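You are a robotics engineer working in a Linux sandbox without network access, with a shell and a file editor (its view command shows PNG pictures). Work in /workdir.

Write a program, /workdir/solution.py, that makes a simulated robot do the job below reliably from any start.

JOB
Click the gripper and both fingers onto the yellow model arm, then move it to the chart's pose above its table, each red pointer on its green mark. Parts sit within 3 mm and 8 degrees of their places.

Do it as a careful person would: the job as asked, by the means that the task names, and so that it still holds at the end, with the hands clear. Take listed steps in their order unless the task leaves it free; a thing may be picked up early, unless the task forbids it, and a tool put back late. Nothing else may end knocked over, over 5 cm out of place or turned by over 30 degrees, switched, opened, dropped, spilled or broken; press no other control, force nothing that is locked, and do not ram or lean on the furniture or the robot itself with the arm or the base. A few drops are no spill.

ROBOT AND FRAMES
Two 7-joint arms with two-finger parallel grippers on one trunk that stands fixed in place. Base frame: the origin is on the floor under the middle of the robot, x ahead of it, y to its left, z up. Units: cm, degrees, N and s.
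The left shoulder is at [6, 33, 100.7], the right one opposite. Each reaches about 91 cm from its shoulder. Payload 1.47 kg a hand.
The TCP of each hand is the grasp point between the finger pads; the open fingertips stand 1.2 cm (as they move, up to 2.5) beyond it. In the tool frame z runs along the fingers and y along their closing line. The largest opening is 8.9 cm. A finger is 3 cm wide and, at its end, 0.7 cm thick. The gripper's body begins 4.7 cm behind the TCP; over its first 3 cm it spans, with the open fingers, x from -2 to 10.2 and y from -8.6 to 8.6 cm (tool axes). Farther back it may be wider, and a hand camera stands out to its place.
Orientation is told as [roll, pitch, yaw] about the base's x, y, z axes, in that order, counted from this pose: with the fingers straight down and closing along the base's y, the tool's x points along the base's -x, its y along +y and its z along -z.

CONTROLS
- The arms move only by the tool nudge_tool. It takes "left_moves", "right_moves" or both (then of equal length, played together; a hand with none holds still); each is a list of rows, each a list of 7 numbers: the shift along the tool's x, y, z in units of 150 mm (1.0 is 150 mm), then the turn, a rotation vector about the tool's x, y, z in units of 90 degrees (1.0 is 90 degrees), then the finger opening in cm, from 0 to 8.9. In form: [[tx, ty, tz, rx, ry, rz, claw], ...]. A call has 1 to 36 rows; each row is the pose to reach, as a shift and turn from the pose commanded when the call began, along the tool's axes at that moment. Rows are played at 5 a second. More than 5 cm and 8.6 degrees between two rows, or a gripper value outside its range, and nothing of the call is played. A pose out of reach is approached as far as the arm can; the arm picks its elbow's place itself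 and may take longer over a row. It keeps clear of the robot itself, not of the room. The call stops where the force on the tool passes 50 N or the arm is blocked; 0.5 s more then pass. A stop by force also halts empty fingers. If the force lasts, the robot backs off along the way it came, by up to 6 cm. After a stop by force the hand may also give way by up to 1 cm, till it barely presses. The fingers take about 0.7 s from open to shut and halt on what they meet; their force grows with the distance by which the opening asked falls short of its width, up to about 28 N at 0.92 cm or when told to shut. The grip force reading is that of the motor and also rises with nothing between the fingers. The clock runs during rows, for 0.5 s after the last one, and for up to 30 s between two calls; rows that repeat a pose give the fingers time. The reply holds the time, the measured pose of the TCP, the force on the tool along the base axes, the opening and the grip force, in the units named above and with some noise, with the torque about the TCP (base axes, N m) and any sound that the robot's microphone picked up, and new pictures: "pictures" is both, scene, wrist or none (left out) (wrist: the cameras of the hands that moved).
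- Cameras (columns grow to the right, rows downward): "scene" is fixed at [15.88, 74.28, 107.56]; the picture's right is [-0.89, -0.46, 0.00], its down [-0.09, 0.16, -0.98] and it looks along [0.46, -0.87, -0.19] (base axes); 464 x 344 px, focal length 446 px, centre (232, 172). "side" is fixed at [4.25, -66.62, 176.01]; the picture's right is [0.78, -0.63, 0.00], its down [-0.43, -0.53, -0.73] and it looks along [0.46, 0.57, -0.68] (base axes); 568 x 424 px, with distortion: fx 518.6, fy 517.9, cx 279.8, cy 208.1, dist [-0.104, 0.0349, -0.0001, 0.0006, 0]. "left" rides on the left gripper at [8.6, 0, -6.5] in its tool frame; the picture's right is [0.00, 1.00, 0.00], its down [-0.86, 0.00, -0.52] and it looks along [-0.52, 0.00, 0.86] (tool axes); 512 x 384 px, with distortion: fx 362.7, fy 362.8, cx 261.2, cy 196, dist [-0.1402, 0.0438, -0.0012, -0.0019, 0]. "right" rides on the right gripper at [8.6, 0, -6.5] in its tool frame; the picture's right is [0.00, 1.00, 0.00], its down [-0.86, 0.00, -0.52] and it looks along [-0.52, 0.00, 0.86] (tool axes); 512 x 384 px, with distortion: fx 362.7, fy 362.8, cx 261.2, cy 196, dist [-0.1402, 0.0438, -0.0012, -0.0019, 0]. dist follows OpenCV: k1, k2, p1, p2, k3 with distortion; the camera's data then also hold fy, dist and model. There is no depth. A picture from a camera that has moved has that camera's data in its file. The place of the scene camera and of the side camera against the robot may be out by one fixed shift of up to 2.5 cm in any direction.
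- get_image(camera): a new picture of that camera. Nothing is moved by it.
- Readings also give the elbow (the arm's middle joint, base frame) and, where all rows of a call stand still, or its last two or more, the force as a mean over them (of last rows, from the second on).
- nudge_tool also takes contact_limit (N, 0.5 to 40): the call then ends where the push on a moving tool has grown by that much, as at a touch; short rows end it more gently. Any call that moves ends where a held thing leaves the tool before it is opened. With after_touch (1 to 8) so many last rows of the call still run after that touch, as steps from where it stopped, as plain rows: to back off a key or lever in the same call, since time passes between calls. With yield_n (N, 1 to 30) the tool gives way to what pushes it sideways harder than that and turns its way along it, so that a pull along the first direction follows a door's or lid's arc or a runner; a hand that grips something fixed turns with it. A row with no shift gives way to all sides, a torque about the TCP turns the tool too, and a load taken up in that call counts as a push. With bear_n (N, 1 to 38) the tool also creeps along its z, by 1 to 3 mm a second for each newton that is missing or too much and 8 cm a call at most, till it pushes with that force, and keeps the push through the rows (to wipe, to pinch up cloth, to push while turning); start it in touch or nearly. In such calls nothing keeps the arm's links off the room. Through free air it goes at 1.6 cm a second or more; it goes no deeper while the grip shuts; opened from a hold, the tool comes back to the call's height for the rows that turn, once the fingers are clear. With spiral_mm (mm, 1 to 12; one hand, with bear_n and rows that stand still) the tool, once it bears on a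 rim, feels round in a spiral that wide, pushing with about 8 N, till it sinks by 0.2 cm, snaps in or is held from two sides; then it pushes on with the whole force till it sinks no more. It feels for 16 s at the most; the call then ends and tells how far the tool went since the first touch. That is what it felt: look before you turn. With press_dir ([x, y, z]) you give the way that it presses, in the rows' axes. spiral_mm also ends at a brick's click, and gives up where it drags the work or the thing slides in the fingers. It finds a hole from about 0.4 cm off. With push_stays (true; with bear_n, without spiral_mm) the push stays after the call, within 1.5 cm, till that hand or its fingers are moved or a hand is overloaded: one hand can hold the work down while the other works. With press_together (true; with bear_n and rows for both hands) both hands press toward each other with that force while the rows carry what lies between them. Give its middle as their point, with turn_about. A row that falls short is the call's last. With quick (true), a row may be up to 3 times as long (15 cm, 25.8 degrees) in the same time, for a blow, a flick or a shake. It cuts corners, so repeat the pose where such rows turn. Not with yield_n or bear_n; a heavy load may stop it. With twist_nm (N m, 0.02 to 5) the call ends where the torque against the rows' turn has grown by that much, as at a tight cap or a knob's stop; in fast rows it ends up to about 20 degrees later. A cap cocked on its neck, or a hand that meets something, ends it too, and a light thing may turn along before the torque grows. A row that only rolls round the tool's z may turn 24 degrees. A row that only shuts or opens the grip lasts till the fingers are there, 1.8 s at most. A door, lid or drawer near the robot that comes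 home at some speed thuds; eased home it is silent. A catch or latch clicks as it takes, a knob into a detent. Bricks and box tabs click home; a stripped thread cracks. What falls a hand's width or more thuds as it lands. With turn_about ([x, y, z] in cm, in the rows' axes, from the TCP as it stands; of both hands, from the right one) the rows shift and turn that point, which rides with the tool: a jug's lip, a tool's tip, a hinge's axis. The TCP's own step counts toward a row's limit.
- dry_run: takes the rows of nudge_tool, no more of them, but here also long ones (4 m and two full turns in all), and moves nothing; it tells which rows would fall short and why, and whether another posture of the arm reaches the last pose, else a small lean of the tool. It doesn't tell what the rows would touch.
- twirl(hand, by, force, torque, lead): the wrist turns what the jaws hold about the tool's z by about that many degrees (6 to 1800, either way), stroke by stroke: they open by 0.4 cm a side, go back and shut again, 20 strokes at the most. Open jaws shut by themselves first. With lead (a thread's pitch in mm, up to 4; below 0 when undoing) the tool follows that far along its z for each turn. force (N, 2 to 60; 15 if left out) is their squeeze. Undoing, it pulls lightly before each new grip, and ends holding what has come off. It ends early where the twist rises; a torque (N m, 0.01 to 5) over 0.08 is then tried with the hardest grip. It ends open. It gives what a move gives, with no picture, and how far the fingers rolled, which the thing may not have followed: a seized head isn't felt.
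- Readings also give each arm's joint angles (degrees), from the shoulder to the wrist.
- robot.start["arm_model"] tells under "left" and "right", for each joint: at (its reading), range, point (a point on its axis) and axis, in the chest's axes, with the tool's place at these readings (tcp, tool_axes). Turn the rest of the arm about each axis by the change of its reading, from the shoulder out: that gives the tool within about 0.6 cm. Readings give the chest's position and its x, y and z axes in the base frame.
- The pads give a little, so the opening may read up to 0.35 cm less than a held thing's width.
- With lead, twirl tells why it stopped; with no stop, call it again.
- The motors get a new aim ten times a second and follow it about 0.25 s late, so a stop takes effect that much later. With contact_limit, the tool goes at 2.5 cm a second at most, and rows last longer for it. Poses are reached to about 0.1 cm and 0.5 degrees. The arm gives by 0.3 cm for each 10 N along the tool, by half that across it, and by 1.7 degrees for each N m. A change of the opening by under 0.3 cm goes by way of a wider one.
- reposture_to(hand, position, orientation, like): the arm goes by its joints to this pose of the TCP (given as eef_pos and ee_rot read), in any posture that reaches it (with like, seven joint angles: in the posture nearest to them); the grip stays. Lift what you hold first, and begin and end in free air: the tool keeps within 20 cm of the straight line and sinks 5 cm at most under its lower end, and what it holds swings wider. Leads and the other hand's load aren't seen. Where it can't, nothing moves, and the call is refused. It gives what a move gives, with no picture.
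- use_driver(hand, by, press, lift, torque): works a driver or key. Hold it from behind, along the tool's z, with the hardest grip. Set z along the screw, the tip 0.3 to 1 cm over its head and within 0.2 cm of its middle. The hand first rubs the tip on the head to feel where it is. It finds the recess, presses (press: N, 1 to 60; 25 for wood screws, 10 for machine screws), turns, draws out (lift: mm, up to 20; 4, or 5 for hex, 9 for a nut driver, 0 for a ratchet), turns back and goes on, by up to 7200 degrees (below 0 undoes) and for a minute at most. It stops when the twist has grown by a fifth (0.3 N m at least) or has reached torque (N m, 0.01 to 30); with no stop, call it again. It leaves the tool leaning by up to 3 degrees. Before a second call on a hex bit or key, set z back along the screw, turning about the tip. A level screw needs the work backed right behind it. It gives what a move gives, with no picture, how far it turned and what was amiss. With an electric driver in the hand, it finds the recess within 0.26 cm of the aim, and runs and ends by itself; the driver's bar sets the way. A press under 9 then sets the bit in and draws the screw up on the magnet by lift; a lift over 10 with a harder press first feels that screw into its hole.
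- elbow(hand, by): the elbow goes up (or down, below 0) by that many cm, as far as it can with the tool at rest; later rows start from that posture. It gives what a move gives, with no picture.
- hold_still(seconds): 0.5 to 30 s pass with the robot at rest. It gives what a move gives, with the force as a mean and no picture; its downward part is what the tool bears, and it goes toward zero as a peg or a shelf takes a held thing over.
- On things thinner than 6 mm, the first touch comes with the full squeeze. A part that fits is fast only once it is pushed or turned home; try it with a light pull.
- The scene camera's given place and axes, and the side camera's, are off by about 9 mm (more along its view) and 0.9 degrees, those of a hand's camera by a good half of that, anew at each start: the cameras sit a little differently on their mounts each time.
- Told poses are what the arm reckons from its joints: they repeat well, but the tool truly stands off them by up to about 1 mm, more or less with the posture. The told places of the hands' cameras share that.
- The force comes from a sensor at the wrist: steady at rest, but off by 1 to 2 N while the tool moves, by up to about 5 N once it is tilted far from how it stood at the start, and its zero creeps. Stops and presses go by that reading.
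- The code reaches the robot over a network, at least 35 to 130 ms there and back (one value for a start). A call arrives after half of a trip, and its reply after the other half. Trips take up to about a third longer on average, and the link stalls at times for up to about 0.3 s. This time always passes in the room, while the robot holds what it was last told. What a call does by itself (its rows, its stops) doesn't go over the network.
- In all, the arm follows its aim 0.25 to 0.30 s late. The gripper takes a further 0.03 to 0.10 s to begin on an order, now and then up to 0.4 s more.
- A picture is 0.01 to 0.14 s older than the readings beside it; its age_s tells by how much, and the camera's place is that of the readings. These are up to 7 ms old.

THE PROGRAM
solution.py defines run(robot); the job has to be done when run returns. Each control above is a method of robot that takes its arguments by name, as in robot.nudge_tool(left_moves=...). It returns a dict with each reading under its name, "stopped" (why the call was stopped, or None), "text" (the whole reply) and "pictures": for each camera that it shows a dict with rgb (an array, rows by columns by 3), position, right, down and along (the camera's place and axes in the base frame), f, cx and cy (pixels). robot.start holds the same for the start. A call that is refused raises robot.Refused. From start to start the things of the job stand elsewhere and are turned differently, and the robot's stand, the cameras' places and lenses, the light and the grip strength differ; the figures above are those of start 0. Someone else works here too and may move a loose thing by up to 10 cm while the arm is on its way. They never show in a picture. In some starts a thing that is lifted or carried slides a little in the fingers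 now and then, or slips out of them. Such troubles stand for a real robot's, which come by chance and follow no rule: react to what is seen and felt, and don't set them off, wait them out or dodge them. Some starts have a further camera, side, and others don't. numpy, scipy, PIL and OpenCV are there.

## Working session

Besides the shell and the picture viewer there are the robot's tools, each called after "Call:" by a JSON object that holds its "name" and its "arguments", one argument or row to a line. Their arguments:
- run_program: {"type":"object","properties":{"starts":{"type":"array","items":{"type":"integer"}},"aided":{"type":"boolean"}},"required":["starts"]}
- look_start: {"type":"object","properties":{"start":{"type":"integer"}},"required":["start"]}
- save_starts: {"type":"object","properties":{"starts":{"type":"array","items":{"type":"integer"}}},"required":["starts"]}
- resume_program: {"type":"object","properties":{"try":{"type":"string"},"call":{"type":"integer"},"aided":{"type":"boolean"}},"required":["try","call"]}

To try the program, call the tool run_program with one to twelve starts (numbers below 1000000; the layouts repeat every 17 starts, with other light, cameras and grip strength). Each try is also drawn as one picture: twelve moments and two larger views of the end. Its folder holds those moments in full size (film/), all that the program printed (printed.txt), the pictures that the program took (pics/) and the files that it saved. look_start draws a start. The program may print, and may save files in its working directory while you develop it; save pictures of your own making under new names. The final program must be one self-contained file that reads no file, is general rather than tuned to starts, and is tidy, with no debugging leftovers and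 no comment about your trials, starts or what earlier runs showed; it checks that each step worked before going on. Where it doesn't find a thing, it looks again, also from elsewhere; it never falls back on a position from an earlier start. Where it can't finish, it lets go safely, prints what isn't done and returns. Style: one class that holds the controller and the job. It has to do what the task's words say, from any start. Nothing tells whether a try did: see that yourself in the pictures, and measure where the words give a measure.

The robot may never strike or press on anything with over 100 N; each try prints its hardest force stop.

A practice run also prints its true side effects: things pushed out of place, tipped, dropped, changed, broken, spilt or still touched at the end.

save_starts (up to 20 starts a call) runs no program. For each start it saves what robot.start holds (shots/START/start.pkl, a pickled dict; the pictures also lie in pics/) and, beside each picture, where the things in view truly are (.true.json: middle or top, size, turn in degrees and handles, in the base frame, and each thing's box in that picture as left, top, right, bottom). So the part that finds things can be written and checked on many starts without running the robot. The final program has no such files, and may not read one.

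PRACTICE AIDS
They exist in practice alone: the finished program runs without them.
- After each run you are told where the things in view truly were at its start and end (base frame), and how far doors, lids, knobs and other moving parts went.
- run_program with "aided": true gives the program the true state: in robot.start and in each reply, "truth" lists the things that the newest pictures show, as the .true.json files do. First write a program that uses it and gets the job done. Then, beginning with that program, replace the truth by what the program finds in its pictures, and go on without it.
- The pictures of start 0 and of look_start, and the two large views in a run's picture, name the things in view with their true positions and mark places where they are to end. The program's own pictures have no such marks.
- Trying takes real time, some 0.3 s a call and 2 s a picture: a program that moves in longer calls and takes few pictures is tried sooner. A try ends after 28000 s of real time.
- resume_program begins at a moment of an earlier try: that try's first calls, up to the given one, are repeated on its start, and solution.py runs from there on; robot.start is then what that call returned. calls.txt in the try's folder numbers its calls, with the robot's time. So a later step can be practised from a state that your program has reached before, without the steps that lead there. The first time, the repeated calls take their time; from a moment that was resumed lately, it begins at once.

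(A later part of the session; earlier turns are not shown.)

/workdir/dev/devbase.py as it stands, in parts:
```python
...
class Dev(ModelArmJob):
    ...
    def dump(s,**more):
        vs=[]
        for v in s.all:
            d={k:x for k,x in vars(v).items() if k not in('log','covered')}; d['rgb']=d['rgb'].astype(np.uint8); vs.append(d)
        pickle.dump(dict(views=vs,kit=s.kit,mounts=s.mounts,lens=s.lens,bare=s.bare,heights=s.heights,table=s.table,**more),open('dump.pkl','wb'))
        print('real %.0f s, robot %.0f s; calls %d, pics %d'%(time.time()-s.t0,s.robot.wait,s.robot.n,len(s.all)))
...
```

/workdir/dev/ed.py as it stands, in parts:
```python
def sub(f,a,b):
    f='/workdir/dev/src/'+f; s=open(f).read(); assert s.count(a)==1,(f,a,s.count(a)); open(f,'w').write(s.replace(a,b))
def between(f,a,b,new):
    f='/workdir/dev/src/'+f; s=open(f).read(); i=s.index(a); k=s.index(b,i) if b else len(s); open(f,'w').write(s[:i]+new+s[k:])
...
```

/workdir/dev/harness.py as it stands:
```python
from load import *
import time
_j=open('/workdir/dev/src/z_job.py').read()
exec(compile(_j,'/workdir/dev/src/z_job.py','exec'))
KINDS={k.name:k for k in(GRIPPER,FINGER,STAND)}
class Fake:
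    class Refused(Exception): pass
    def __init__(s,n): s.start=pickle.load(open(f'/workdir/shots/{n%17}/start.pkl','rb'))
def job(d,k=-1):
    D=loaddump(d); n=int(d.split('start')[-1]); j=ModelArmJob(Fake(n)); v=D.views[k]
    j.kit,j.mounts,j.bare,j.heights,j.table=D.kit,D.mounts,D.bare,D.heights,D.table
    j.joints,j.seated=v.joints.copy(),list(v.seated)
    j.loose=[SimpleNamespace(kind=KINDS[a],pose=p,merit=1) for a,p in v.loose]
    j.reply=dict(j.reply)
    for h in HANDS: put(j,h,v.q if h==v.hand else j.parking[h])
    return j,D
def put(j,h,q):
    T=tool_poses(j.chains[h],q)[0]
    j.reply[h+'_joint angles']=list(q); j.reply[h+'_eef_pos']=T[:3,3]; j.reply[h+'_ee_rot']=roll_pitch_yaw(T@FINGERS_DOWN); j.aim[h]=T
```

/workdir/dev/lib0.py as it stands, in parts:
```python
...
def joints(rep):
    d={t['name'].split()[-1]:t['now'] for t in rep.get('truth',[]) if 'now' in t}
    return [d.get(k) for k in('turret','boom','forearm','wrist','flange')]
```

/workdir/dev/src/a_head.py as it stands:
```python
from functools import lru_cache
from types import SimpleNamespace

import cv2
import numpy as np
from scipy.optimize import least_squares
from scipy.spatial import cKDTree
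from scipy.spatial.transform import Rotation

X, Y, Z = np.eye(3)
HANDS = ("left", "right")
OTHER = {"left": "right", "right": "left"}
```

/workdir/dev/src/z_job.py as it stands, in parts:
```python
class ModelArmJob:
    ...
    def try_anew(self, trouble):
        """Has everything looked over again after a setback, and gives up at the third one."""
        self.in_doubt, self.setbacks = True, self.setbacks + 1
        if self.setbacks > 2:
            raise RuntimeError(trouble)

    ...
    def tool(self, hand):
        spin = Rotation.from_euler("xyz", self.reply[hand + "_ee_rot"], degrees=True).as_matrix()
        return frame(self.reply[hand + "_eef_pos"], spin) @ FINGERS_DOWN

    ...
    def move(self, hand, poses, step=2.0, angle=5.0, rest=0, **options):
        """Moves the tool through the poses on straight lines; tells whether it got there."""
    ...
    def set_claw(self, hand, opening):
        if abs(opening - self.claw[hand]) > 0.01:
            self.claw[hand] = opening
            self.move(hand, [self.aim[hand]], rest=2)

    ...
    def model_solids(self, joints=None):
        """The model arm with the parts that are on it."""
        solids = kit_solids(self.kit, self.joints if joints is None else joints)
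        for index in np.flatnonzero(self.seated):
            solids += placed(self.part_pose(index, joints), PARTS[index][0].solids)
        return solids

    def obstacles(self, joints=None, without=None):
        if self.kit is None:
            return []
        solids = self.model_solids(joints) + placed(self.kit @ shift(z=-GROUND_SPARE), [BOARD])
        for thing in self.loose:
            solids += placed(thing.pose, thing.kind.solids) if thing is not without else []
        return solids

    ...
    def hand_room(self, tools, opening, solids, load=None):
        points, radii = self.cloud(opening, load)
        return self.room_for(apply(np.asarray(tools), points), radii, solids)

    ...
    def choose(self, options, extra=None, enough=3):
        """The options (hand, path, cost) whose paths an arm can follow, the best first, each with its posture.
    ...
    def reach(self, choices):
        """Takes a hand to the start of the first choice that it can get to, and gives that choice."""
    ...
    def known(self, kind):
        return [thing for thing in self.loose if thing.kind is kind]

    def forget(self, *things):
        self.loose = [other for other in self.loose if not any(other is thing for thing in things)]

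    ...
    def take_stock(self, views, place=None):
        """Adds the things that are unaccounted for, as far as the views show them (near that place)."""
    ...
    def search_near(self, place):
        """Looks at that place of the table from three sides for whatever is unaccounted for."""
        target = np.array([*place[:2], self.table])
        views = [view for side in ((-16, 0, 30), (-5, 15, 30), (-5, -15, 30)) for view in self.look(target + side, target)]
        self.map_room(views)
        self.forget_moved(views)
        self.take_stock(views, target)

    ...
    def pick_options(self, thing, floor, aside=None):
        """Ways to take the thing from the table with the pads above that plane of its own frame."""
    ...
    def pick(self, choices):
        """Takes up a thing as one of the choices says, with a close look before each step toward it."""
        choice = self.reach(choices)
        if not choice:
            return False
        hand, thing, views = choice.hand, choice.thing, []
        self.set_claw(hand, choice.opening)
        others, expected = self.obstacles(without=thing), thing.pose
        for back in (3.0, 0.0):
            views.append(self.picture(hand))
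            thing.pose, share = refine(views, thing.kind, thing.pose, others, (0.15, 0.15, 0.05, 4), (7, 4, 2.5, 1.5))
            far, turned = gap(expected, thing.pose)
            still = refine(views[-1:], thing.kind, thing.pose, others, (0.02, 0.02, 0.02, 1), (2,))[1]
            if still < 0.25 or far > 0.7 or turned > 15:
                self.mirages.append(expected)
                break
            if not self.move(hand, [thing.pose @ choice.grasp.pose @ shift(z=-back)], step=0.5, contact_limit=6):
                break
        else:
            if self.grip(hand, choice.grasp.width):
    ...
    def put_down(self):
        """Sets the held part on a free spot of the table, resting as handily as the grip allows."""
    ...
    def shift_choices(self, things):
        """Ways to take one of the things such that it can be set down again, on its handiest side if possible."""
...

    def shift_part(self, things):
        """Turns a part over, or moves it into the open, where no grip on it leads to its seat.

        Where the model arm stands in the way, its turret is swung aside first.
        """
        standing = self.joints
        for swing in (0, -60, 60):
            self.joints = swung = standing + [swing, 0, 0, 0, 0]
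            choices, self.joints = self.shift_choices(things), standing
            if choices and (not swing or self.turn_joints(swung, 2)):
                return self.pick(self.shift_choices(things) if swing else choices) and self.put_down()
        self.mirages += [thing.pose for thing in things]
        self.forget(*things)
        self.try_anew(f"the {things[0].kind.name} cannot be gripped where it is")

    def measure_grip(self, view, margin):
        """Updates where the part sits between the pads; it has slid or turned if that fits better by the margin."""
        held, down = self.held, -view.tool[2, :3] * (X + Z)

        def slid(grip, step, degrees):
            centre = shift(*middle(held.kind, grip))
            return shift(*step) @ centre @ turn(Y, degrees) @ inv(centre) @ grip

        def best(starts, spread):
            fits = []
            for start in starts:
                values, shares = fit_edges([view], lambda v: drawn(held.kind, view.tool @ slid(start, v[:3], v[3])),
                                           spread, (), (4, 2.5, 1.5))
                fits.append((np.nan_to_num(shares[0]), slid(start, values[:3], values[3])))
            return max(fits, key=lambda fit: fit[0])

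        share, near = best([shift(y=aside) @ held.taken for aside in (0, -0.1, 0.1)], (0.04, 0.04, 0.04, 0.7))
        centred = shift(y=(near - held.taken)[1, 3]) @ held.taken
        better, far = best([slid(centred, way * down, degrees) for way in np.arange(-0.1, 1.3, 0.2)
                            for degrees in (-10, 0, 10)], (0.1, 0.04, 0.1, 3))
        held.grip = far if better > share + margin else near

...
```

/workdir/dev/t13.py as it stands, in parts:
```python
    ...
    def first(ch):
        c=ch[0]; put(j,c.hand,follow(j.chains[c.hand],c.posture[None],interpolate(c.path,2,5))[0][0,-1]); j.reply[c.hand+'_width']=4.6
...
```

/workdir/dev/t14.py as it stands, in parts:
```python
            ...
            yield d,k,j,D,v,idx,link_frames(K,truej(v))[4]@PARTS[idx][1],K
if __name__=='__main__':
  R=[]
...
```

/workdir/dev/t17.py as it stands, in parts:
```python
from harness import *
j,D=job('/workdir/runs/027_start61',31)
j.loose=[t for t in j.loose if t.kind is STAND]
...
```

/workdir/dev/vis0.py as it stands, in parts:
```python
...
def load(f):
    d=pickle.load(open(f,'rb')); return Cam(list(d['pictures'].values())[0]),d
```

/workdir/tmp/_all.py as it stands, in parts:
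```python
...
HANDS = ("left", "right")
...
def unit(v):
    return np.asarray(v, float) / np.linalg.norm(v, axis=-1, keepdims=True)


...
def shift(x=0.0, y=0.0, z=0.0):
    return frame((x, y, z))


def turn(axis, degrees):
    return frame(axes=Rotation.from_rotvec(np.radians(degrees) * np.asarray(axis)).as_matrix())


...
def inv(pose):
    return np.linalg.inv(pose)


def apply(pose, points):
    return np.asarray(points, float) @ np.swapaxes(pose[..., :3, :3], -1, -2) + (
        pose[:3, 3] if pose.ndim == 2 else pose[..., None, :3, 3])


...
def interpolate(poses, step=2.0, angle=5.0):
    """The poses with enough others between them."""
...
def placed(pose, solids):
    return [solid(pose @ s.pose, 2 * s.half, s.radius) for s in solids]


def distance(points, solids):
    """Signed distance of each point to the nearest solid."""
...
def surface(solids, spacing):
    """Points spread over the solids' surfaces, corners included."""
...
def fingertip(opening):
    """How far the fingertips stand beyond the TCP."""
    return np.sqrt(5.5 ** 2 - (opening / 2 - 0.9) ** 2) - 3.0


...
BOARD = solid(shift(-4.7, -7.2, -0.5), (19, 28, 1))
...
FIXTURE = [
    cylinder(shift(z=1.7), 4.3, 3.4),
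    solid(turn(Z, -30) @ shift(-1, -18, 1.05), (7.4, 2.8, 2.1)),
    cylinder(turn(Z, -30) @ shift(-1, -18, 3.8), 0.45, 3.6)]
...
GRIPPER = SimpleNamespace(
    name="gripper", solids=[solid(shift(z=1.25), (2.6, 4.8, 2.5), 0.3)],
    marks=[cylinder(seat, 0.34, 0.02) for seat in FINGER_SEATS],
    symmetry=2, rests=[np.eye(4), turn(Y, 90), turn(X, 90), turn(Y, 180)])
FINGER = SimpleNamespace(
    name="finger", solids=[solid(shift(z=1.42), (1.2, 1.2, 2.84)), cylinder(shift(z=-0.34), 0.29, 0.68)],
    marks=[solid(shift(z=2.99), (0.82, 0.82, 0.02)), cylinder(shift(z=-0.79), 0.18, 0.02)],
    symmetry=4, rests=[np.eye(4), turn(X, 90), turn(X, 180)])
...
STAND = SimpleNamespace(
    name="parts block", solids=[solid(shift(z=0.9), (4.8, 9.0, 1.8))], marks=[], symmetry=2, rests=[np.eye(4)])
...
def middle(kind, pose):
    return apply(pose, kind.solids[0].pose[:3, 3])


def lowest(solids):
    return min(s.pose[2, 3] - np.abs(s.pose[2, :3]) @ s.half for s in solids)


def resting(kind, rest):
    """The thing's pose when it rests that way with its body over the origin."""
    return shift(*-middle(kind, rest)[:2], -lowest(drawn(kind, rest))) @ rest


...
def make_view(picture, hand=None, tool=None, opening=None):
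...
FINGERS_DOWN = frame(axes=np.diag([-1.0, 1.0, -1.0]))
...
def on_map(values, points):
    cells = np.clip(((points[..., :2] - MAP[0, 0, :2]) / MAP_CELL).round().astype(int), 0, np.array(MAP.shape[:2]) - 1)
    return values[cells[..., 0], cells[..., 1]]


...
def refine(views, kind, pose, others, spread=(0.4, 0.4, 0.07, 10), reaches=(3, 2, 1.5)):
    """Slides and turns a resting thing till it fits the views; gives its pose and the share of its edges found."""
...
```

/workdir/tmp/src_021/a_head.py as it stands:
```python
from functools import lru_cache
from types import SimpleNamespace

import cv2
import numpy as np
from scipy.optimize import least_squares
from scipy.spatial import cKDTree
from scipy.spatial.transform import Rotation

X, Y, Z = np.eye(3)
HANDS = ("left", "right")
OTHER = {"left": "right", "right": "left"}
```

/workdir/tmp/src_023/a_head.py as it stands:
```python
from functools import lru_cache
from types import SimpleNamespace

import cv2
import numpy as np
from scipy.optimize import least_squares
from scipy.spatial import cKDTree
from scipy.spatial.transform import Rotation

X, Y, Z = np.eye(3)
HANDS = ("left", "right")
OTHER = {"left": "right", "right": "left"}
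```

View /workdir/tmp/a.png

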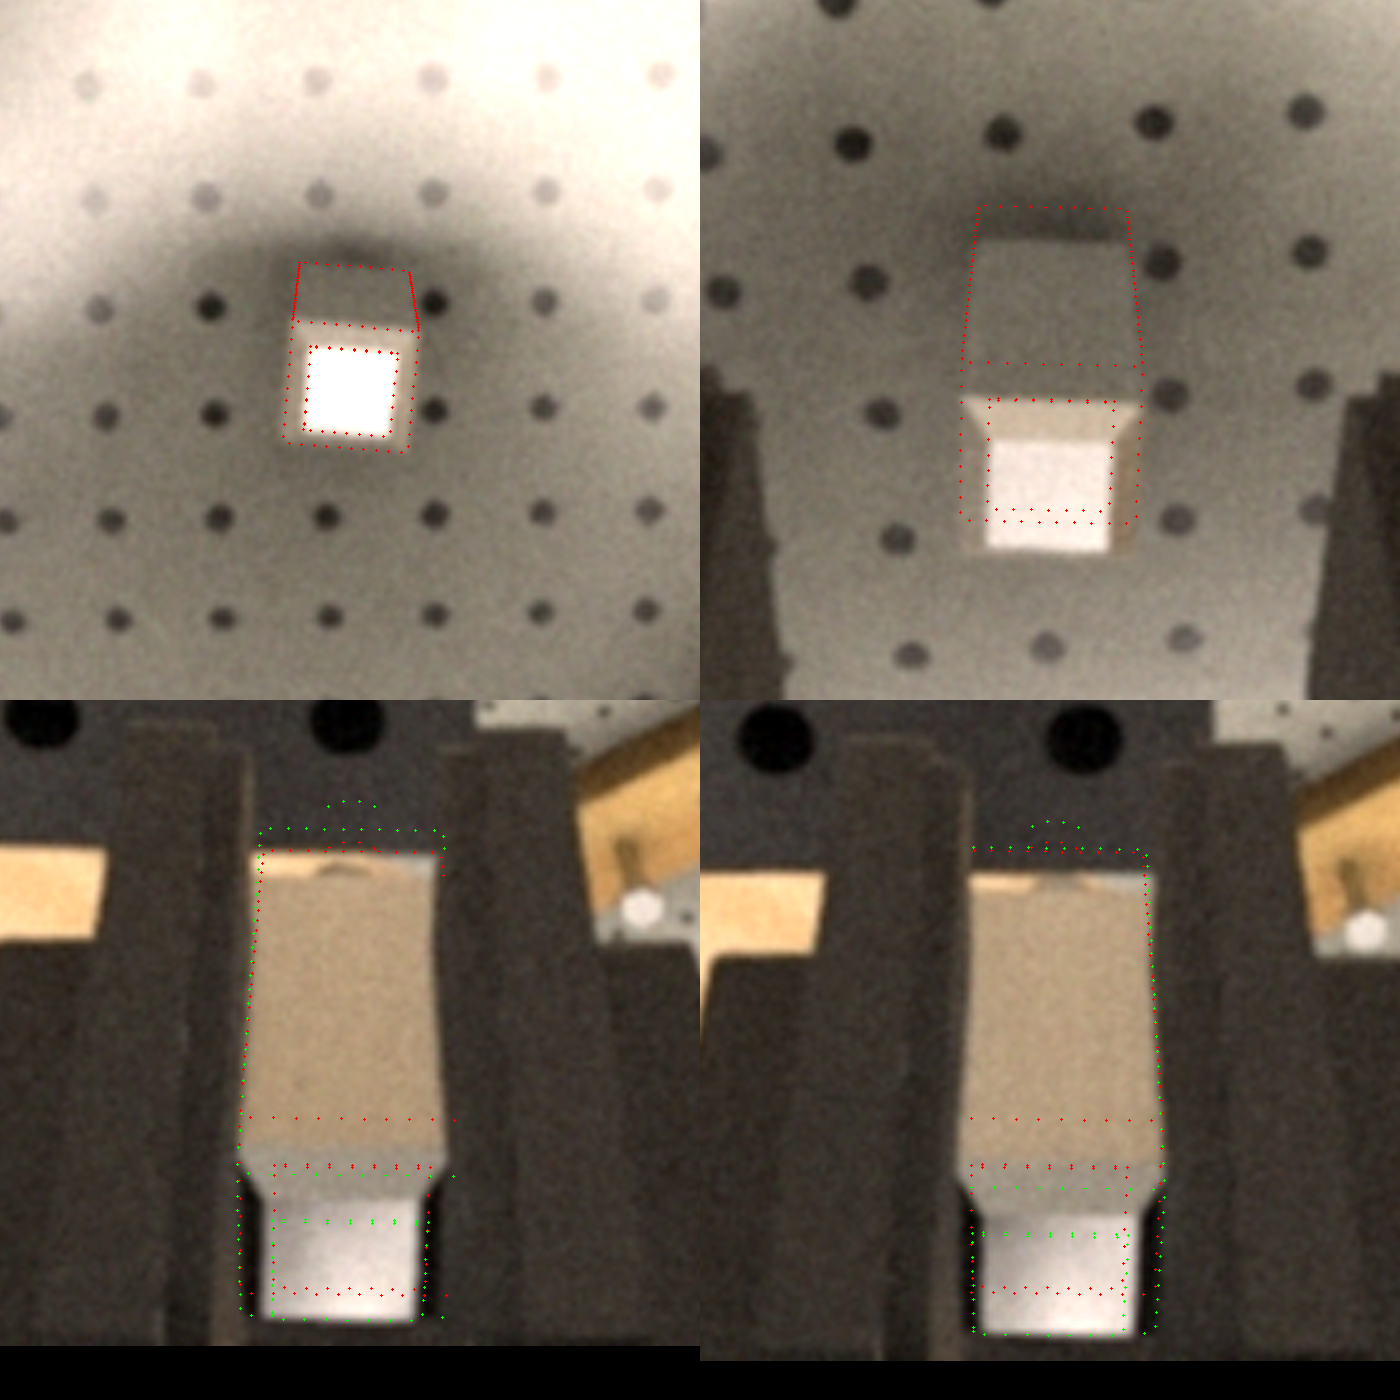

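```bash
cd /workdir/dev; cat /workdir/runs/026_start61/pics/149_left.json; cat > t21.py <<'E'
from harness import *
import json
j,D=job('/workdir/runs/027_start61',31)
j.loose=[t for t in j.loose if t.kind is STAND]
for h in HANDS: put(j,h,j.parking[h])
def pv(name):
    f='/workdir/runs/026_start61/pics/'+name; p=json.load(open(f+'.json')); p['rgb']=np.array(Image.open(f+'.png').convert('RGB')); h=name.split('_')[1]
    v=make_view(p,h,None,8.9); v.tool=v.told@inv(j.lens[h]); v.pose=v.told@j.mounts[h]; return v
views=[pv(n) for n in('149_left','153_left','160_left')]
j.take_stock(views,np.array([58,12,74.]))
for t in j.loose: print(t.kind.name,t.merit,'\n',t.pose,apply(t.pose,[0,0,1.1]))
th=j.known(FINGER)[0]
print('gap',distance(surface(placed(th.pose,FINGER.solids),0.3),placed(j.kit,FIXTURE)).min())
if __name__=='__main__':
  st=j.joints
  for sw in (0,-60,60,-120,90):
    j.joints=st+[sw,0,0,0,0]
    t=time.time()
    o=j.pick_options(th,(Z,0.5)); c=j.shift_choices([th])
    print('   ',sw,len(o),len(c),[round(x.total,1) for x in c[:3]],'%.1f'%(time.time()-t))
  j.joints=st
E
python3 t21.py
```

```text
{"position": [41.6, 11.26, 104.16], "right": [-0.4426, 0.8669, -0.2291], "down": [0.7199, 0.4959, 0.4857], "along": [0.5347, 0.05, -0.8436], "f": 362.7, "cx": 261.2, "cy": 196.0, "fy": 362.8, "dist": [-0.1402, 0.0438, -0.0012, -0.0019, 0], "model": "radial", "age_s": 0.027}parts block 1 
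 [[ 0.   -1.    0.   52.7 ]
 [ 1.    0.    0.   25.02]
 [ 0.    0.    1.   74.05]
 [ 0.    0.    0.    1.  ]] [52.7  25.02 75.15]
finger 1.5762625908159307 
 [[-0.28 -0.    0.96 54.62]
 [ 0.96 -0.    0.28 13.02]
 [ 0.    1.    0.   75.62]
 [ 0.    0.    0.    1.  ]] [55.67 13.34 75.62]
gap 0.6512451
    0 0 0 [] 4.9
    -60 0 0 [] 4.6
    60 0 0 [] 4.5
    -120 0 0 [] 4.5
    90 0 0 [] 4.5
```

```bash
cd /workdir/dev; cat > t22.py <<'E'
from t14 import *
def picks(pat):
    for d in sorted(sum((glob.glob('/workdir/runs/'+p) for p in pat.split()),[])):
        if not os.path.exists(d+'/dump.pkl'): continue
        j,D=job(d)
        for k,v in enumerate(D.views[:-1]):
            w=D.views[k+1]
            if v.tag=='pick' and w.tag=='pick' and w.call-v.call<=4:
                tip=apply(v.tool,[0,0,10])
                i=min(range(len(v.loose)),key=lambda i:np.linalg.norm(v.loose[i][1][:3,3]-tip))
                j.seated=list(v.seated); j.joints=v.joints.copy(); j.loose=[SimpleNamespace(kind=KINDS[a],pose=p,merit=1) for a,p in v.loose]
                yield d,k,j,D,v,w,j.loose[i]
def err(v,kind,pose):
    c=apply(pose,[0,0,1.1]) if kind is FINGER else middle(kind,pose)
    t=min([t for t in v.truth if t['name'].endswith(kind.name)],key=lambda t:np.linalg.norm(c-t['centre']))
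    al=unit(np.cross(Z,v.tool[:3,1])); al*=np.sign(al@v.tool[:3,0])
    return np.array([al,v.tool[:3,1],Z])@(c-t['centre'])
def old(views,kind,pose,others): return refine(views,kind,pose,others,(0.15,0.15,0.05,4),(7,4,2.5,1.5))
def new(views,kind,pose,others,zs=0.08):
    along=unit(np.cross(Z,views[-1].tool[:3,1]))
    fits=[refine(views,kind,shift(*w*along)@pose,others,(0.15,0.15,zs,4),(7,4,2.5,1.5)) for w in (0,-0.3,0.3)]
    return max(fits,key=lambda f:np.nan_to_num(f[1]))
if __name__=='__main__':
  R=[];KZ={}
  for d,k,j,D,v,w,th in picks('02[0-7]_*'):
    others=j.obstacles(without=th); row=[]
    KZ[d]=D.kit[2,3]-75
    for f in (old,new):
        p,_=f([v],th.kind,th.pose,others); p,s=f([v,w],th.kind,p,others)
        st=refine([w],th.kind,p,others,(0.02,0.02,0.02,1),(2,))[1]
        row+=[*err(w,th.kind,p),s,st]
    row=np.array(row)
    if np.abs(row[:3]).max()>1: continue
    R.append(row)
    if np.abs(row[:3]-row[5:8]).max()>0.1 or np.abs(row[[0,1,5,6]]).max()>0.2 or row[9]<0.5: print(d[-11:],k,th.kind.name,row,'%.2f'%KZ[d])
  R=np.array(R); print(len(R),R.mean(0),R.std(0),sep='\n'); z=np.array(list(KZ.values())); print(z.mean(),z.std(),np.sort(z))
E
time python3 t22.py
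```

```text
021_start19 68 finger [0.32 0.05 0.02 0.62 0.59 0.41 0.05 0.07 0.63 0.59] -0.01
021_start19 73 finger [-0.63  0.05 -0.04  0.52  0.47 -0.63  0.05 -0.04  0.52  0.47] -0.01
021_start19 82 finger [-0.41 -0.05 -0.01  0.6   0.59 -0.38 -0.05  0.04  0.6   0.59] -0.01
021_start19 94 finger [-0.68 -0.06 -0.1   0.36  0.34 -0.68  0.   -0.09  0.56  0.54] -0.01
021_start19 102 finger [ 0.6  -0.11 -0.06  0.52  0.57  0.61 -0.11 -0.05  0.52  0.58] -0.01
021_start27 16 finger [0.12 0.05 0.09 0.77 0.78 0.21 0.05 0.14 0.76 0.77] 0.04
021_start27 21 finger [ 0.02 -0.07  0.03  0.51  0.44  0.03 -0.07  0.05  0.51  0.48] 0.04
022_start34 38 finger [-0.    0.04 -0.09  0.64  0.67 -0.04  0.03  0.01  0.65  0.66] -0.07
023_start10 50 finger [-0.13  0.15 -0.16  0.48  0.43  0.09  0.14 -0.1   0.63  0.63] -0.14
024_start39 16 finger [-0.04 -0.09 -0.03  0.51  0.42 -0.03 -0.09  0.01  0.51  0.43] -0.05
024_start39 20 finger [ 0.05  0.13 -0.02  0.42  0.47  0.06  0.13  0.    0.43  0.47] -0.05
024_start44 20 finger [-0.11 -0.04 -0.12  0.49  0.43 -0.12 -0.04 -0.14  0.49  0.43] -0.09
024_start45 21 finger [-0.22  0.08  0.02  0.56  0.6  -0.2   0.08 -0.02  0.56  0.6 ] 0.05
024_start47 20 finger [ 0.09  0.01 -0.12  0.54  0.42  0.1   0.01 -0.11  0.54  0.42] -0.15
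024_start48 20 finger [-0.06  0.1  -0.03  0.33  0.36 -0.08  0.1  -0.05  0.33  0.35] 0.01
025_start41 16 finger [-0.09 -0.07  0.04  0.44  0.49 -0.11 -0.08  0.02  0.46  0.48] 0.10
027_start50 16 finger [ 0.1  -0.   -0.23  0.4   0.32 -0.2  -0.01 -0.22  0.63  0.5 ] -0.12
027_start50 33 finger [-0.08  0.2  -0.15  0.46  0.48 -0.09  0.2  -0.16  0.46  0.48] -0.12
212
[-0.01  0.02 -0.03  0.73  0.73 -0.01  0.02 -0.02  0.73  0.74]
[0.11 0.07 0.07 0.14 0.15 0.11 0.07 0.08 0.13 0.15]
-0.02951186337890853 0.0609845231771808 [-0.15 -0.14 -0.12 -0.12 -0.12 -0.12 -0.12 -0.1  -0.09 -0.09 -0.09 -0.07 -0.07 -0.07 -0.07 -0.07 -0.07 -0.07 -0.06 -0.06 -0.06 -0.05 -0.05 -0.05 -0.04 -0.04 -0.03 -0.03 -0.01 -0.01 -0.01 -0.01 -0.01
 -0.    0.    0.01  0.01  0.01  0.01  0.01  0.02  0.02  0.03  0.03  0.04  0.04  0.05  0.05  0.05  0.05  0.06  0.09  0.1 ]
real	1m1.023s
user	0m54.941s
sys	0m3.472s
```

```bash
cd /workdir/runs; grep -H "^measure_grip" 01[5-9]_*/log.txt 02[0-7]_*/log.txt | python3 -c "
import sys,re
for l in sys.stdin:
    m=re.search(r'array\(\[(.*?)\]\), array\(\[(.*?)\]\), .err \[(.*?)\] tilt (\S+)/(\d+)',l)
    if not m: continue
    rot=float(m[1]); sh=[float(x) for x in m[2].split(',')]; e=[float(x) for x in m[3].split()]
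    if ('027_start50' not in l and '021_start19' not in l) and (abs(rot)>2 or max(map(abs,sh))>0.2 or max(map(abs,e))>0.25 or (m[4]!='None' and int(m[4])>2)): print(l.split('/')[0],l.split(']')[0][-18:],rot,sh,e,m[4],m[5])
"; grep -c "left the tool" 02[0-7]_*/log.txt | grep -v ":0"; grep -B1 "left the tool" 02[0-7]_*/log.txt | cut -c 1-90
```

```text
022_start19 [133-133 v25 cpu 0 1.28 [-0.26, 0.07, 0.36] [-0.07, 0.06, -0.49] 0 1
022_start24 p [94-94 v18 cpu 0 0.56 [-0.07, 0.13, 0.45] [-0.24, 0.13, -0.49] 0 0
022_start31 p [87-87 v18 cpu 1 0.67 [-0.25, -0.01, 0.44] [0.06, -0.09, -0.24] 1 1
023_start4 [258-258 v49 cpu 0 2.07 [-0.07, -0.01, 0.01] [-0.07, 0.04, -0.03] 1 2
023_start4 [263-263 v50 cpu 0 -2.39 [0.09, -0.0, 0.01] [-0.02, 0.04, -0.13] 3 3
024_start45 p [83-83 v14 cpu 0 5.68 [-0.11, 0.01, 0.2] [-0.11, 0.01, -0.03] 6 6
027_start61 [189-189 v34 cpu 0 0.04 [0.03, -0.01, 0.02] [-0.08, 0.13, -0.06] 3 0
027_start61 [194-194 v35 cpu 0 2.95 [0.05, 0.11, 0.1] [-0.15, 0.08, 0.06] 3 3
020_start12/log.txt:1
021_start19/log.txt:2
021_start20/log.txt:1
022_start19/log.txt:1
023_start3/log.txt:1
027_start61/log.txt:1
020_start12/log.txt-pick [50-63 v13 cpu 0] (True, 'right', 'total 1.4 lean 0 open 4.8', ar
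020_start12/log.txt:   [65 reposture_to] ['heard: thud', 'stopped (right hand): the held t
--
021_start19/log.txt-pick [52-63 v13 cpu 0] (True, 'left', 'total 2.1 lean 30 open 4.8', ar
021_start19/log.txt:   [64 reposture_to] ['stopped (left hand): the held thing left the to
--
021_start19/log.txt-pick [343-358 v62 cpu 0] (True, 'left', 'total 2.9 lean 0 open 3.4', a
021_start19/log.txt:   [361 reposture_to] ['heard: thud', 'stopped (left hand): the held t
--
021_start20/log.txt-pick [77-90 v17 cpu 0] (True, 'left', 'total 1.5 lean 15 open 3.4', ar
021_start20/log.txt:   [91 reposture_to] ['stopped (left hand): the held thing left the to
--
022_start19/log.txt-pick [74-87 v17 cpu 1] (True, 'left', 'total 2.5 lean 30 open 3.4', ar
022_start19/log.txt:   [89 reposture_to] ['heard: thud', 'stopped (left hand): the held th
--
023_start3/log.txt-seat [288-299 v54 cpu 0] [True, False, False]
023_start3/log.txt:   [313 nudge_tool] ['stopped in row 8 (left hand): the held thing left
--
027_start61/log.txt-pick [52-64 v13 cpu 0] (True, 'right', 'total 2.7 lean 30 open 7.0', a
027_start61/log.txt:   [66 reposture_to] ['heard: thud', 'stopped (right hand): the held t
```

```bash
cd /workdir/dev; cat ed.py; cat > /workdir/tmp/edit1.py <<'E'
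from ed import *
between(J,'    def shift_part(self, things):','    def measure_grip(self',
'''    def drag_options(self, thing):
        """Ways to press the shut fingertips onto the thing's top and to draw it into the open, on its own level."""
        others, board = self.obstacles(without=thing), placed(self.kit, [BOARD])
        points = surface(placed(thing.pose, thing.kind.solids), 0.5)
        top = np.r_[middle(thing.kind, thing.pose)[:2], points[:, 2].max()]
        on_board, ways, options = points[:, 2].min() > self.table + 0.5, [], []
        for way in (length * turn(Z, heading)[:3, 0] for length in (3, 5) for heading in range(0, 360, 20)):
            track = points + np.linspace(0, 1, 11)[:, None, None] * way
            room = distance(track, others).min(1)
            over_board = distance(track[-1] * (X + Y) + (self.table + 0.5) * Z, board) < 0
            if room.min() > min(room[0], 0.2) - 0.1 and (over_board == on_board).all() and on_map(self.bare, track[-1]).all():
                ways.append((way, max(0.0, 7 - distance(top + way + 3 * Z, others[:-1] + self.model_solids()).min())))
        for yaw, lean in [(yaw, lean) for yaw in range(0, 360, 30) for lean in (0, -20, 20, -40, 40)]:
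            tool = shift(*top) @ turn(Z, yaw) @ FINGERS_DOWN @ turn(Y, lean) @ shift(1.5 * -np.sign(lean), 0, -fingertip(0))
            for way, cost in sorted(ways, key=lambda option: option[1])[:4]:
                path = [tool @ shift(z=-7), tool, shift(*way) @ tool, shift(*way) @ tool @ shift(z=-5)]
                if self.hand_room(interpolate(path), 0.0, others).min() > 0.4:
                    options += [SimpleNamespace(hand=hand, path=path, cost=cost + abs(lean) / 20, thing=thing) for hand in HANDS]
        return options

    def drag(self, choices):
        """Draws a thing along as one of the choices says, and looks where it has come to rest."""
        choice = self.reach(choices)
        if not choice:
            return
        hand, (_, start, end, away) = choice.hand, choice.path
        self.set_claw(hand, 0.0)
        self.move(hand, [shift(z=0.6) @ start], step=0.5, contact_limit=5)
        if not self.move(hand, [shift(z=-0.5) @ start], step=0.1, contact_limit=3):
            self.move(hand, [shift(*(end - start)[:3, 3]) @ self.aim[hand]], step=0.2, bear_n=5, press_dir=(-start[2, :3]).tolist())
        self.move(hand, [shift(z=1.0) @ self.aim[hand], shift(z=1.0) @ self.aim[hand] @ inv(end) @ away], step=1.0)
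        self.forget(choice.thing)
        self.search_near(end[:3, 3])

    def shift_part(self, things):
        """Where no grip on a part leads to its seat: turns it over or moves it, or else drags it into the open."""
        choices = self.shift_choices(things)
        if choices:
            return self.pick(choices) and self.put_down()
        choices = self.choose([option for thing in things for option in self.drag_options(thing)])
        if choices:
            return self.drag(choices)
        self.mirages += [thing.pose for thing in things]
        self.forget(*things)
        self.try_anew(f"the {things[0].kind.name} cannot be gripped where it is")

''')
sub(J,'''            thing.pose, share = refine(views, thing.kind, thing.pose, others, (0.15, 0.15, 0.05, 4), (7, 4, 2.5, 1.5))
''','''            along = unit(np.cross(Z, views[-1].tool[:3, 1]))
            fits = [refine(views, thing.kind, shift(*way * along) @ thing.pose, others, (0.15, 0.15, 0.06, 4), (7, 4, 2.5, 1.5))
                    for way in (0, -0.3, 0.3)]
            thing.pose = max(fits, key=lambda fit: np.nan_to_num(fit[1]))[0]
''')
E
PYTHONPATH=. python3 /workdir/tmp/edit1.py; grep -n "def shift_part\|def drag\|def measure_grip" src/z_job.py
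```

```text
def sub(f,a,b):
    f='/workdir/dev/src/'+f; s=open(f).read(); assert s.count(a)==1,(f,a,s.count(a)); open(f,'w').write(s.replace(a,b))
def between(f,a,b,new):
    f='/workdir/dev/src/'+f; s=open(f).read(); i=s.index(a); k=s.index(b,i) if b else len(s); open(f,'w').write(s[:i]+new+s[k:])
J='z_job.py'
620:    def drag_options(self, thing):
640:    def drag(self, choices):
654:    def shift_part(self, things):
666:    def measure_grip(self, view, margin):
```

```bash
cd /workdir/dev; cat > /workdir/tmp/edit2.py <<'E'
from ed import *
sub(J,"max(0.0, 7 - distance(top + way + 3 * Z, others[:-1] + self.model_solids()).min())","max(0.0, 4.5 - distance([top + way + 3 * Z], others)[0])")
sub(J,"shift(1.5 * -np.sign(lean), 0","shift(1.5 * np.sign(lean), 0")
E
PYTHONPATH=. python3 /workdir/tmp/edit2.py
cat > t23.py <<'E'
from harness import *
rng=np.random.default_rng(int(sys.argv[1])); cnt={}
runs=sorted(glob.glob('/workdir/runs/024_*')); runs=[r for r in runs if 'start41' not in r]
t00=time.time()
while time.time()-t00<500:
    d=runs[rng.integers(len(runs))]; j,D=job(d,11); j.loose=[t for t in j.loose if t.kind is STAND]
    for h in HANDS: put(j,h,j.parking[h])
    for _ in range(4):
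        kind=FINGER if rng.random()<0.7 else GRIPPER; j.seated=[kind is FINGER,False,False]
        rest=kind.rests[1] if kind is FINGER else kind.rests[rng.integers(4)]
        while True:
            r=rng.uniform(4.5,9); a=rng.uniform(0,2*np.pi); p=j.kit[:3,3]+[r*np.cos(a),r*np.sin(a),0]
            on=distance([p-0.5*Z],placed(j.kit,[BOARD]))[0]<0
            pose=shift(*(p-(0 if on else 1)*Z))@turn(Z,rng.uniform(0,360))@resting(kind,rest)
            if distance(surface(placed(pose,kind.solids),0.3),j.obstacles()).min()>0.02: break
        th=SimpleNamespace(kind=kind,pose=pose,merit=1); j.loose.append(th)
        t=time.time()
        if j.shift_choices([th]): res='grip'
        else:
            t1=time.time(); c=j.choose(j.drag_options(th)); res='drag' if c else 'NONE'
            print(d[-7:],kind.name,(p-j.kit[:3,3])[:2],on,res,c and ('%.1f'%c[0].total,(c[0].path[2]-c[0].path[1])[:2,3],round(float(np.degrees(np.arccos(min(1,-c[0].path[0][2,2])))))),'%.0f %.0f s'%(t1-t,time.time()-t1),flush=True)
        cnt[res]=cnt.get(res,0)+1; j.loose.pop()
print(cnt)
E
(OMP_NUM_THREADS=1 python3 t23.py 1 > /workdir/tmp/o1 &  OMP_NUM_THREADS=1 python3 t23.py 2 > /workdir/tmp/o2; wait); grep -h NONE /workdir/tmp/o1 /workdir/tmp/o2 | cut -c 1-120; grep -h drag /workdir/tmp/o1 | head -8; tail -n1 /workdir/tmp/o1 /workdir/tmp/o2
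```

```text
start44 finger [ 0.01 -5.68] True NONE [] 4 3 s
start42 finger [ 6.3 -3.6] False NONE [] 4 2 s
start48 finger [-2.52  5.65] True NONE [] 4 3 s
start48 finger [-0.96 -6.14] True NONE [] 4 3 s
start42 gripper [-1.77  6.05] True NONE [] 7 1 s
start42 finger [ 3.01 -4.66] True NONE [] 4 3 s
start45 finger [-4.51  4.69] True NONE [] 4 3 s
start45 finger [3.84 5.93] True NONE [] 4 0 s
start45 finger [4.2  5.34] True NONE [] 4 1 s
start39 finger [ 4.25 -4.28] True NONE [] 3 2 s
start49 finger [-1.18  5.58] True NONE [] 3 2 s
start38 finger [-2.26  6.43] True NONE [] 3 2 s
start38 finger [-4.43 -4.33] True NONE [] 3 2 s
start39 finger [-5.87 -1.64] True NONE [] 3 2 s
start49 finger [ 2.29 -5.38] True NONE [] 3 2 s
start43 finger [ 8.51 -2.09] False NONE [] 3 2 s
start43 gripper [3.77 5.78] True NONE [] 6 0 s
start42 finger [4.08 4.76] True NONE [] 3 0 s
start42 finger [-5.78 -2.03] True NONE [] 3 2 s
start42 finger [ 7.52 -1.72] False NONE [] 3 2 s
start39 finger [-0.19  5.9 ] True NONE [] 3 2 s
start39 finger [-4.68 -3.72] True NONE [] 3 2 s
start48 finger [-5.02 -0.79] True NONE [] 3 2 s
start48 finger [-4.97  2.18] True NONE [] 3 2 s
start42 finger [-4.7   5.11] True NONE [] 3 2 s
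start42 gripper [2.86 6.1 ] True NONE [] 6 0 s
start42 finger [0.52 6.21] True NONE [] 3 0 s
start48 finger [-4.92  5.13] True NONE [] 4 3 s
start46 finger [ 6.7  -3.35] False NONE [] 4 2 s
start38 finger [ 3.92 -4.86] True NONE [] 4 2 s
start38 finger [-0.59  6.55] True NONE [] 4 0 s
start47 finger [-2.36 -4.51] True NONE [] 3 2 s
start47 finger [6.12 0.62] False NONE [] 3 2 s
start48 gripper [-3.02  5.94] True NONE [] 7 1 s
start48 finger [-4.64  4.97] True NONE [] 3 2 s
start42 finger [-4.93  5.59] True NONE [] 3 2 s
start49 finger [ 0.08 -5.93] True NONE [] 3 2 s
start49 finger [-4.63  5.37] True NONE [] 3 2 s
start43 finger [8.66 1.03] False NONE [] 3 2 s
start43 finger [ 7.02 -2.74] False NONE [] 3 2 s
start43 finger [ 7.33 -0.03] False NONE [] 3 2 s
start46 finger [-4.34  4.67] True NONE [] 3 3 s
{'drag': 22, 'grip': 80, 'NONE': 42}
start46 finger [1.44 6.7 ] True NONE [] 4 0 s
start45 finger [2.54 4.75] True NONE [] 4 0 s
start45 finger [8.22 3.22] False NONE [] 4 2 s
start49 finger [-5.89  2.05] True NONE [] 4 3 s
start45 finger [8.52 2.42] False NONE [] 4 2 s
start45 finger [4.57 3.57] True NONE [] 4 0 s
start46 finger [ 6.84 -1.73] False NONE [] 3 2 s
start49 finger [ 2.61 -5.27] True NONE [] 4 3 s
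start49 finger [-2.58  5.2 ] True NONE [] 4 3 s
start49 gripper [-5.18  5.96] True NONE [] 9 2 s
start43 finger [ 1.08 -5.85] True NONE [] 4 2 s
start43 finger [1.15 6.37] True NONE [] 3 0 s
start40 finger [-4.32  6.36] True NONE [] 4 2 s
start40 finger [-0.92 -5.83] True NONE [] 3 2 s
start40 finger [2.82 4.8 ] True NONE [] 3 0 s
start46 finger [-2.49  6.12] True NONE [] 3 2 s
start42 finger [-3.11  6.11] True NONE [] 3 2 s
start42 finger [ 6.91 -0.13] False NONE [] 3 2 s
start39 finger [-4.6  -4.56] True NONE [] 3 2 s
start43 finger [ 4.49 -3.99] True NONE [] 3 2 s
start43 finger [8.41 2.4 ] False NONE [] 3 2 s
start48 finger [ 0.51 -5.64] True NONE [] 3 2 s
start44 gripper [-4.6   5.49] True NONE [] 6 1 s
start42 finger [0.27 5.33] True NONE [] 3 0 s
start45 finger [-1.95  5.77] True NONE [] 3 1 s
start45 finger [-4.16  4.44] True NONE [] 3 2 s
start39 gripper [-2.08  6.5 ] True NONE [] 8 2 s
start48 finger [-5.38 -0.39] True NONE [] 4 2 s
start48 finger [-4.63 -4.49] True NONE [] 3 2 s
start49 finger [2.73 5.58] True NONE [] 3 0 s
start42 finger [6.36 1.24] False NONE [] 3 2 s
start42 gripper [1.97 5.78] True NONE [] 7 0 s
start49 finger [3.81 4.64] True NONE [] 4 0 s
start49 finger [-4.37  6.44] True NONE [] 3 2 s
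start46 finger [ 7.98 -0.02] False NONE [] 3 2 s
start46 finger [-0.19  6.26] True NONE [] 3 1 s
start45 finger [-3.14 -5.33] True NONE [] 3 2 s
{'drag': 22, 'grip': 109, 'NONE': 37}
start44 gripper [ 3.   -5.66] True drag ('1.4', array([-2.3 , -1.93]), 20) 7 2 s
start48 finger [7.07 1.1 ] False drag ('3.7', array([1.5, 2.6]), 40) 4 2 s
start48 gripper [7.61 3.16] False drag ('1.6', array([1.5, 2.6]), 20) 8 2 s
start45 gripper [-5.42  5.02] True drag ('2.4', array([-2.82, -1.03]), 40) 9 3 s
start42 finger [7.09 1.53] False drag ('3.1', array([1.5, 2.6]), 40) 4 2 s
start45 finger [ 8.44 -2.5 ] False drag ('3.1', array([-0.52, -2.95]), 40) 3 2 s
start39 finger [-2.55 -5.91] True drag ('2.4', array([-2.82, -1.03]), 40) 3 2 s
start39 finger [-6.2   1.46] True drag ('2.4', array([-2.3 ,  1.93]), 40) 4 2 s
==> /workdir/tmp/o1 <==
{'drag': 22, 'grip': 80, 'NONE': 42}

==> /workdir/tmp/o2 <==
{'drag': 22, 'grip': 109, 'NONE': 37}
```

```bash
cd /workdir/dev; cat > /workdir/tmp/edit3.py <<'E'
from ed import *
between(J,'    def drag_options(self, thing):','    def drag(self, choices):',
'''    def open_ways(self, thing):
        """Shifts that take the thing into the open without leaving its level, each with its cost, the best first."""
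        others, board, ways = self.obstacles(without=thing), placed(self.kit, [BOARD]), []
        points = surface(placed(thing.pose, thing.kind.solids), 0.5)

        def openness(way):
            return min(4.5, distance([middle(thing.kind, thing.pose) + way + 3.5 * Z], others)[0])

        for way in (length * turn(Z, heading)[:3, 0] for length in (2.5, 5, 8) for heading in range(0, 360, 15)):
            track = points + np.linspace(0, 1, 11)[:, None, None] * way
            room = distance(track, others).min(1)
            over_board = distance(track[-1] * (X + Y) + (self.table + 0.5) * Z, board) < 0
            level = over_board.all() if points[:, 2].min() > self.table + 0.5 else not over_board.any()
            if room.min() > min(room[0], 0.2) - 0.1 and level and on_map(self.bare, track[-1]).all():
                ways.append((way, 4.5 - openness(way) + np.linalg.norm(way) / 10))
        return sorted(ways, key=lambda option: option[1])

    def drag_choices(self, things):
        """Ways to press the shut fingertips onto the top of one of the things and to draw it into the open."""
        options = []
        for thing in things:
            others, ways, body = self.obstacles(without=thing), self.open_ways(thing), placed(thing.pose, thing.kind.solids)[0]
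            centre, longest = body.pose[:3, 3], np.argmax(body.half)
            top = centre + (centre[2] - lowest([body])) * Z
            for yaw, roll, pitch, aside in product(range(0, 360, 20), (0, -15, 15, -30, 30), (0, -25, 25), (0, -0.55, 0.55)):
                touch = top + aside * body.half[longest] * body.pose[:3, longest] * (X + Y)
                tool = (shift(*touch) @ turn(Z, yaw) @ FINGERS_DOWN @ turn(X, roll) @ turn(Y, pitch)
                        @ shift(1.5 * np.sign(pitch), -0.68 * np.sign(roll), -fingertip(0)))
                if self.hand_room([tool], 0.0, others)[0] < 0.3:
                    continue
                for way, cost in ways[:12:2]:
                    path = [tool @ shift(z=-7), tool, shift(*way) @ tool, shift(*way) @ tool @ shift(z=-5)]
                    if self.hand_room(interpolate(path), 0.0, others).min() > 0.3:
                        options += [SimpleNamespace(hand=hand, path=path, thing=thing,
                                                    cost=cost + abs(roll) / 30 + abs(pitch) / 20 + abs(aside)) for hand in HANDS]
                        break
        return self.choose(options)

''')
sub(J,"self.choose([option for thing in things for option in self.drag_options(thing)])","self.drag_choices(things)")
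sub('a_head.py',"from functools import lru_cache\n","from functools import lru_cache\nfrom itertools import product\n")
E
PYTHONPATH=. python3 /workdir/tmp/edit3.py
cat > t23.py <<'E'
from harness import *
rng=np.random.default_rng(int(sys.argv[1])); cnt={}
runs=sorted(glob.glob('/workdir/runs/024_*')); runs=[r for r in runs if 'start41' not in r]
t00=time.time()
while time.time()-t00<480:
    d=runs[rng.integers(len(runs))]; j,D=job(d,11); j.loose=[t for t in j.loose if t.kind is STAND]
    for h in HANDS: put(j,h,j.parking[h])
    for _ in range(4):
        kind=FINGER if rng.random()<0.7 else GRIPPER; j.seated=[kind is FINGER,False,False]
        rest=kind.rests[1] if kind is FINGER else kind.rests[rng.integers(4)]
        while True:
            r=rng.uniform(4.5,9); a=rng.uniform(0,2*np.pi); p=j.kit[:3,3]+[r*np.cos(a),r*np.sin(a),0]
            on=distance([p-0.5*Z],placed(j.kit,[BOARD]))[0]<0
            pose=shift(*(p-(0 if on else 1)*Z))@turn(Z,rng.uniform(0,360))@resting(kind,rest)
            if distance(surface(placed(pose,kind.solids),0.3),j.obstacles()).min()>0.02: break
        th=SimpleNamespace(kind=kind,pose=pose,merit=1); j.loose.append(th)
        t=time.time(); st=j.joints; res='NONE'; c=None
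        for sw in (0,-60,60):
            j.joints=st+[sw,0,0,0,0]
            if j.shift_choices([th]): res='grip%d'%sw; break
            t1=time.time(); c=j.drag_choices([th]); t1=time.time()-t1
            if c: res='drag%d'%sw; break
        j.joints=st
        if res!='grip0': print(d[-7:],kind.name,(p-j.kit[:3,3])[:2],on,res,len(j.open_ways(th)),c and ('%.1f'%c[0].total,(c[0].path[2]-c[0].path[1])[:2,3],round(float(np.degrees(np.arccos(min(1,-c[0].path[0][2,2])))))),'%.0f %.0f s'%(t1,time.time()-t),flush=True)
        cnt[res]=cnt.get(res,0)+1; j.loose.pop()
print(cnt)
E
(OMP_NUM_THREADS=1 python3 t23.py 1 > /workdir/tmp/o1 &  OMP_NUM_THREADS=1 python3 t23.py 2 > /workdir/tmp/o2; wait); grep -h NONE /workdir/tmp/o1 /workdir/tmp/o2 | cut -c 1-120; grep -h drag /workdir/tmp/o1 | head -8
```

```text
start45 finger [3.84 5.93] True NONE 0 [] 1 15 s
start45 finger [4.2  5.34] True NONE 3 [] 3 19 s
start42 finger [4.08 4.76] True NONE 0 [] 1 17 s
start48 finger [-5.02 -0.79] True NONE 37 [] 1 16 s
{'drag0': 26, 'grip0': 43, 'drag-60': 4, 'grip-60': 4, 'NONE': 4, 'drag60': 1, 'grip60': 2}
start45 finger [2.54 4.75] True NONE 1 [] 1 15 s
start45 finger [4.57 3.57] True NONE 0 [] 2 17 s
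start40 finger [2.82 4.8 ] True NONE 0 [] 1 15 s
start42 finger [0.27 5.33] True NONE 1 [] 1 16 s
{'drag0': 25, 'grip0': 61, 'grip-60': 5, 'NONE': 4, 'drag-60': 3, 'drag60': 2}
start44 gripper [ 3.   -5.66] True drag0 18 ('1.4', array([-0.65, -2.41]), 15) 5 13 s
start44 finger [ 0.01 -5.68] True drag0 31 ('2.8', array([-3.54, -3.54]), 30) 2 6 s
start42 finger [ 6.3 -3.6] False drag0 31 ('2.9', array([ 2.17, -1.25]), 30) 3 7 s
start48 finger [7.07 1.1 ] False drag0 38 ('1.8', array([2.41, 0.65]), 30) 4 7 s
start48 gripper [7.61 3.16] False drag0 39 ('1.6', array([2.41, 0.65]), 15) 6 14 s
start48 finger [-2.52  5.65] True drag-60 8 ('2.8', array([-5.,  0.]), 30) 2 12 s
start48 finger [-0.96 -6.14] True drag0 38 ('1.9', array([-0.65, -2.41]), 30) 3 7 s
start42 finger [ 3.01 -4.66] True drag0 15 ('3.9', array([-2.5 , -4.33]), 38) 2 6 s
```

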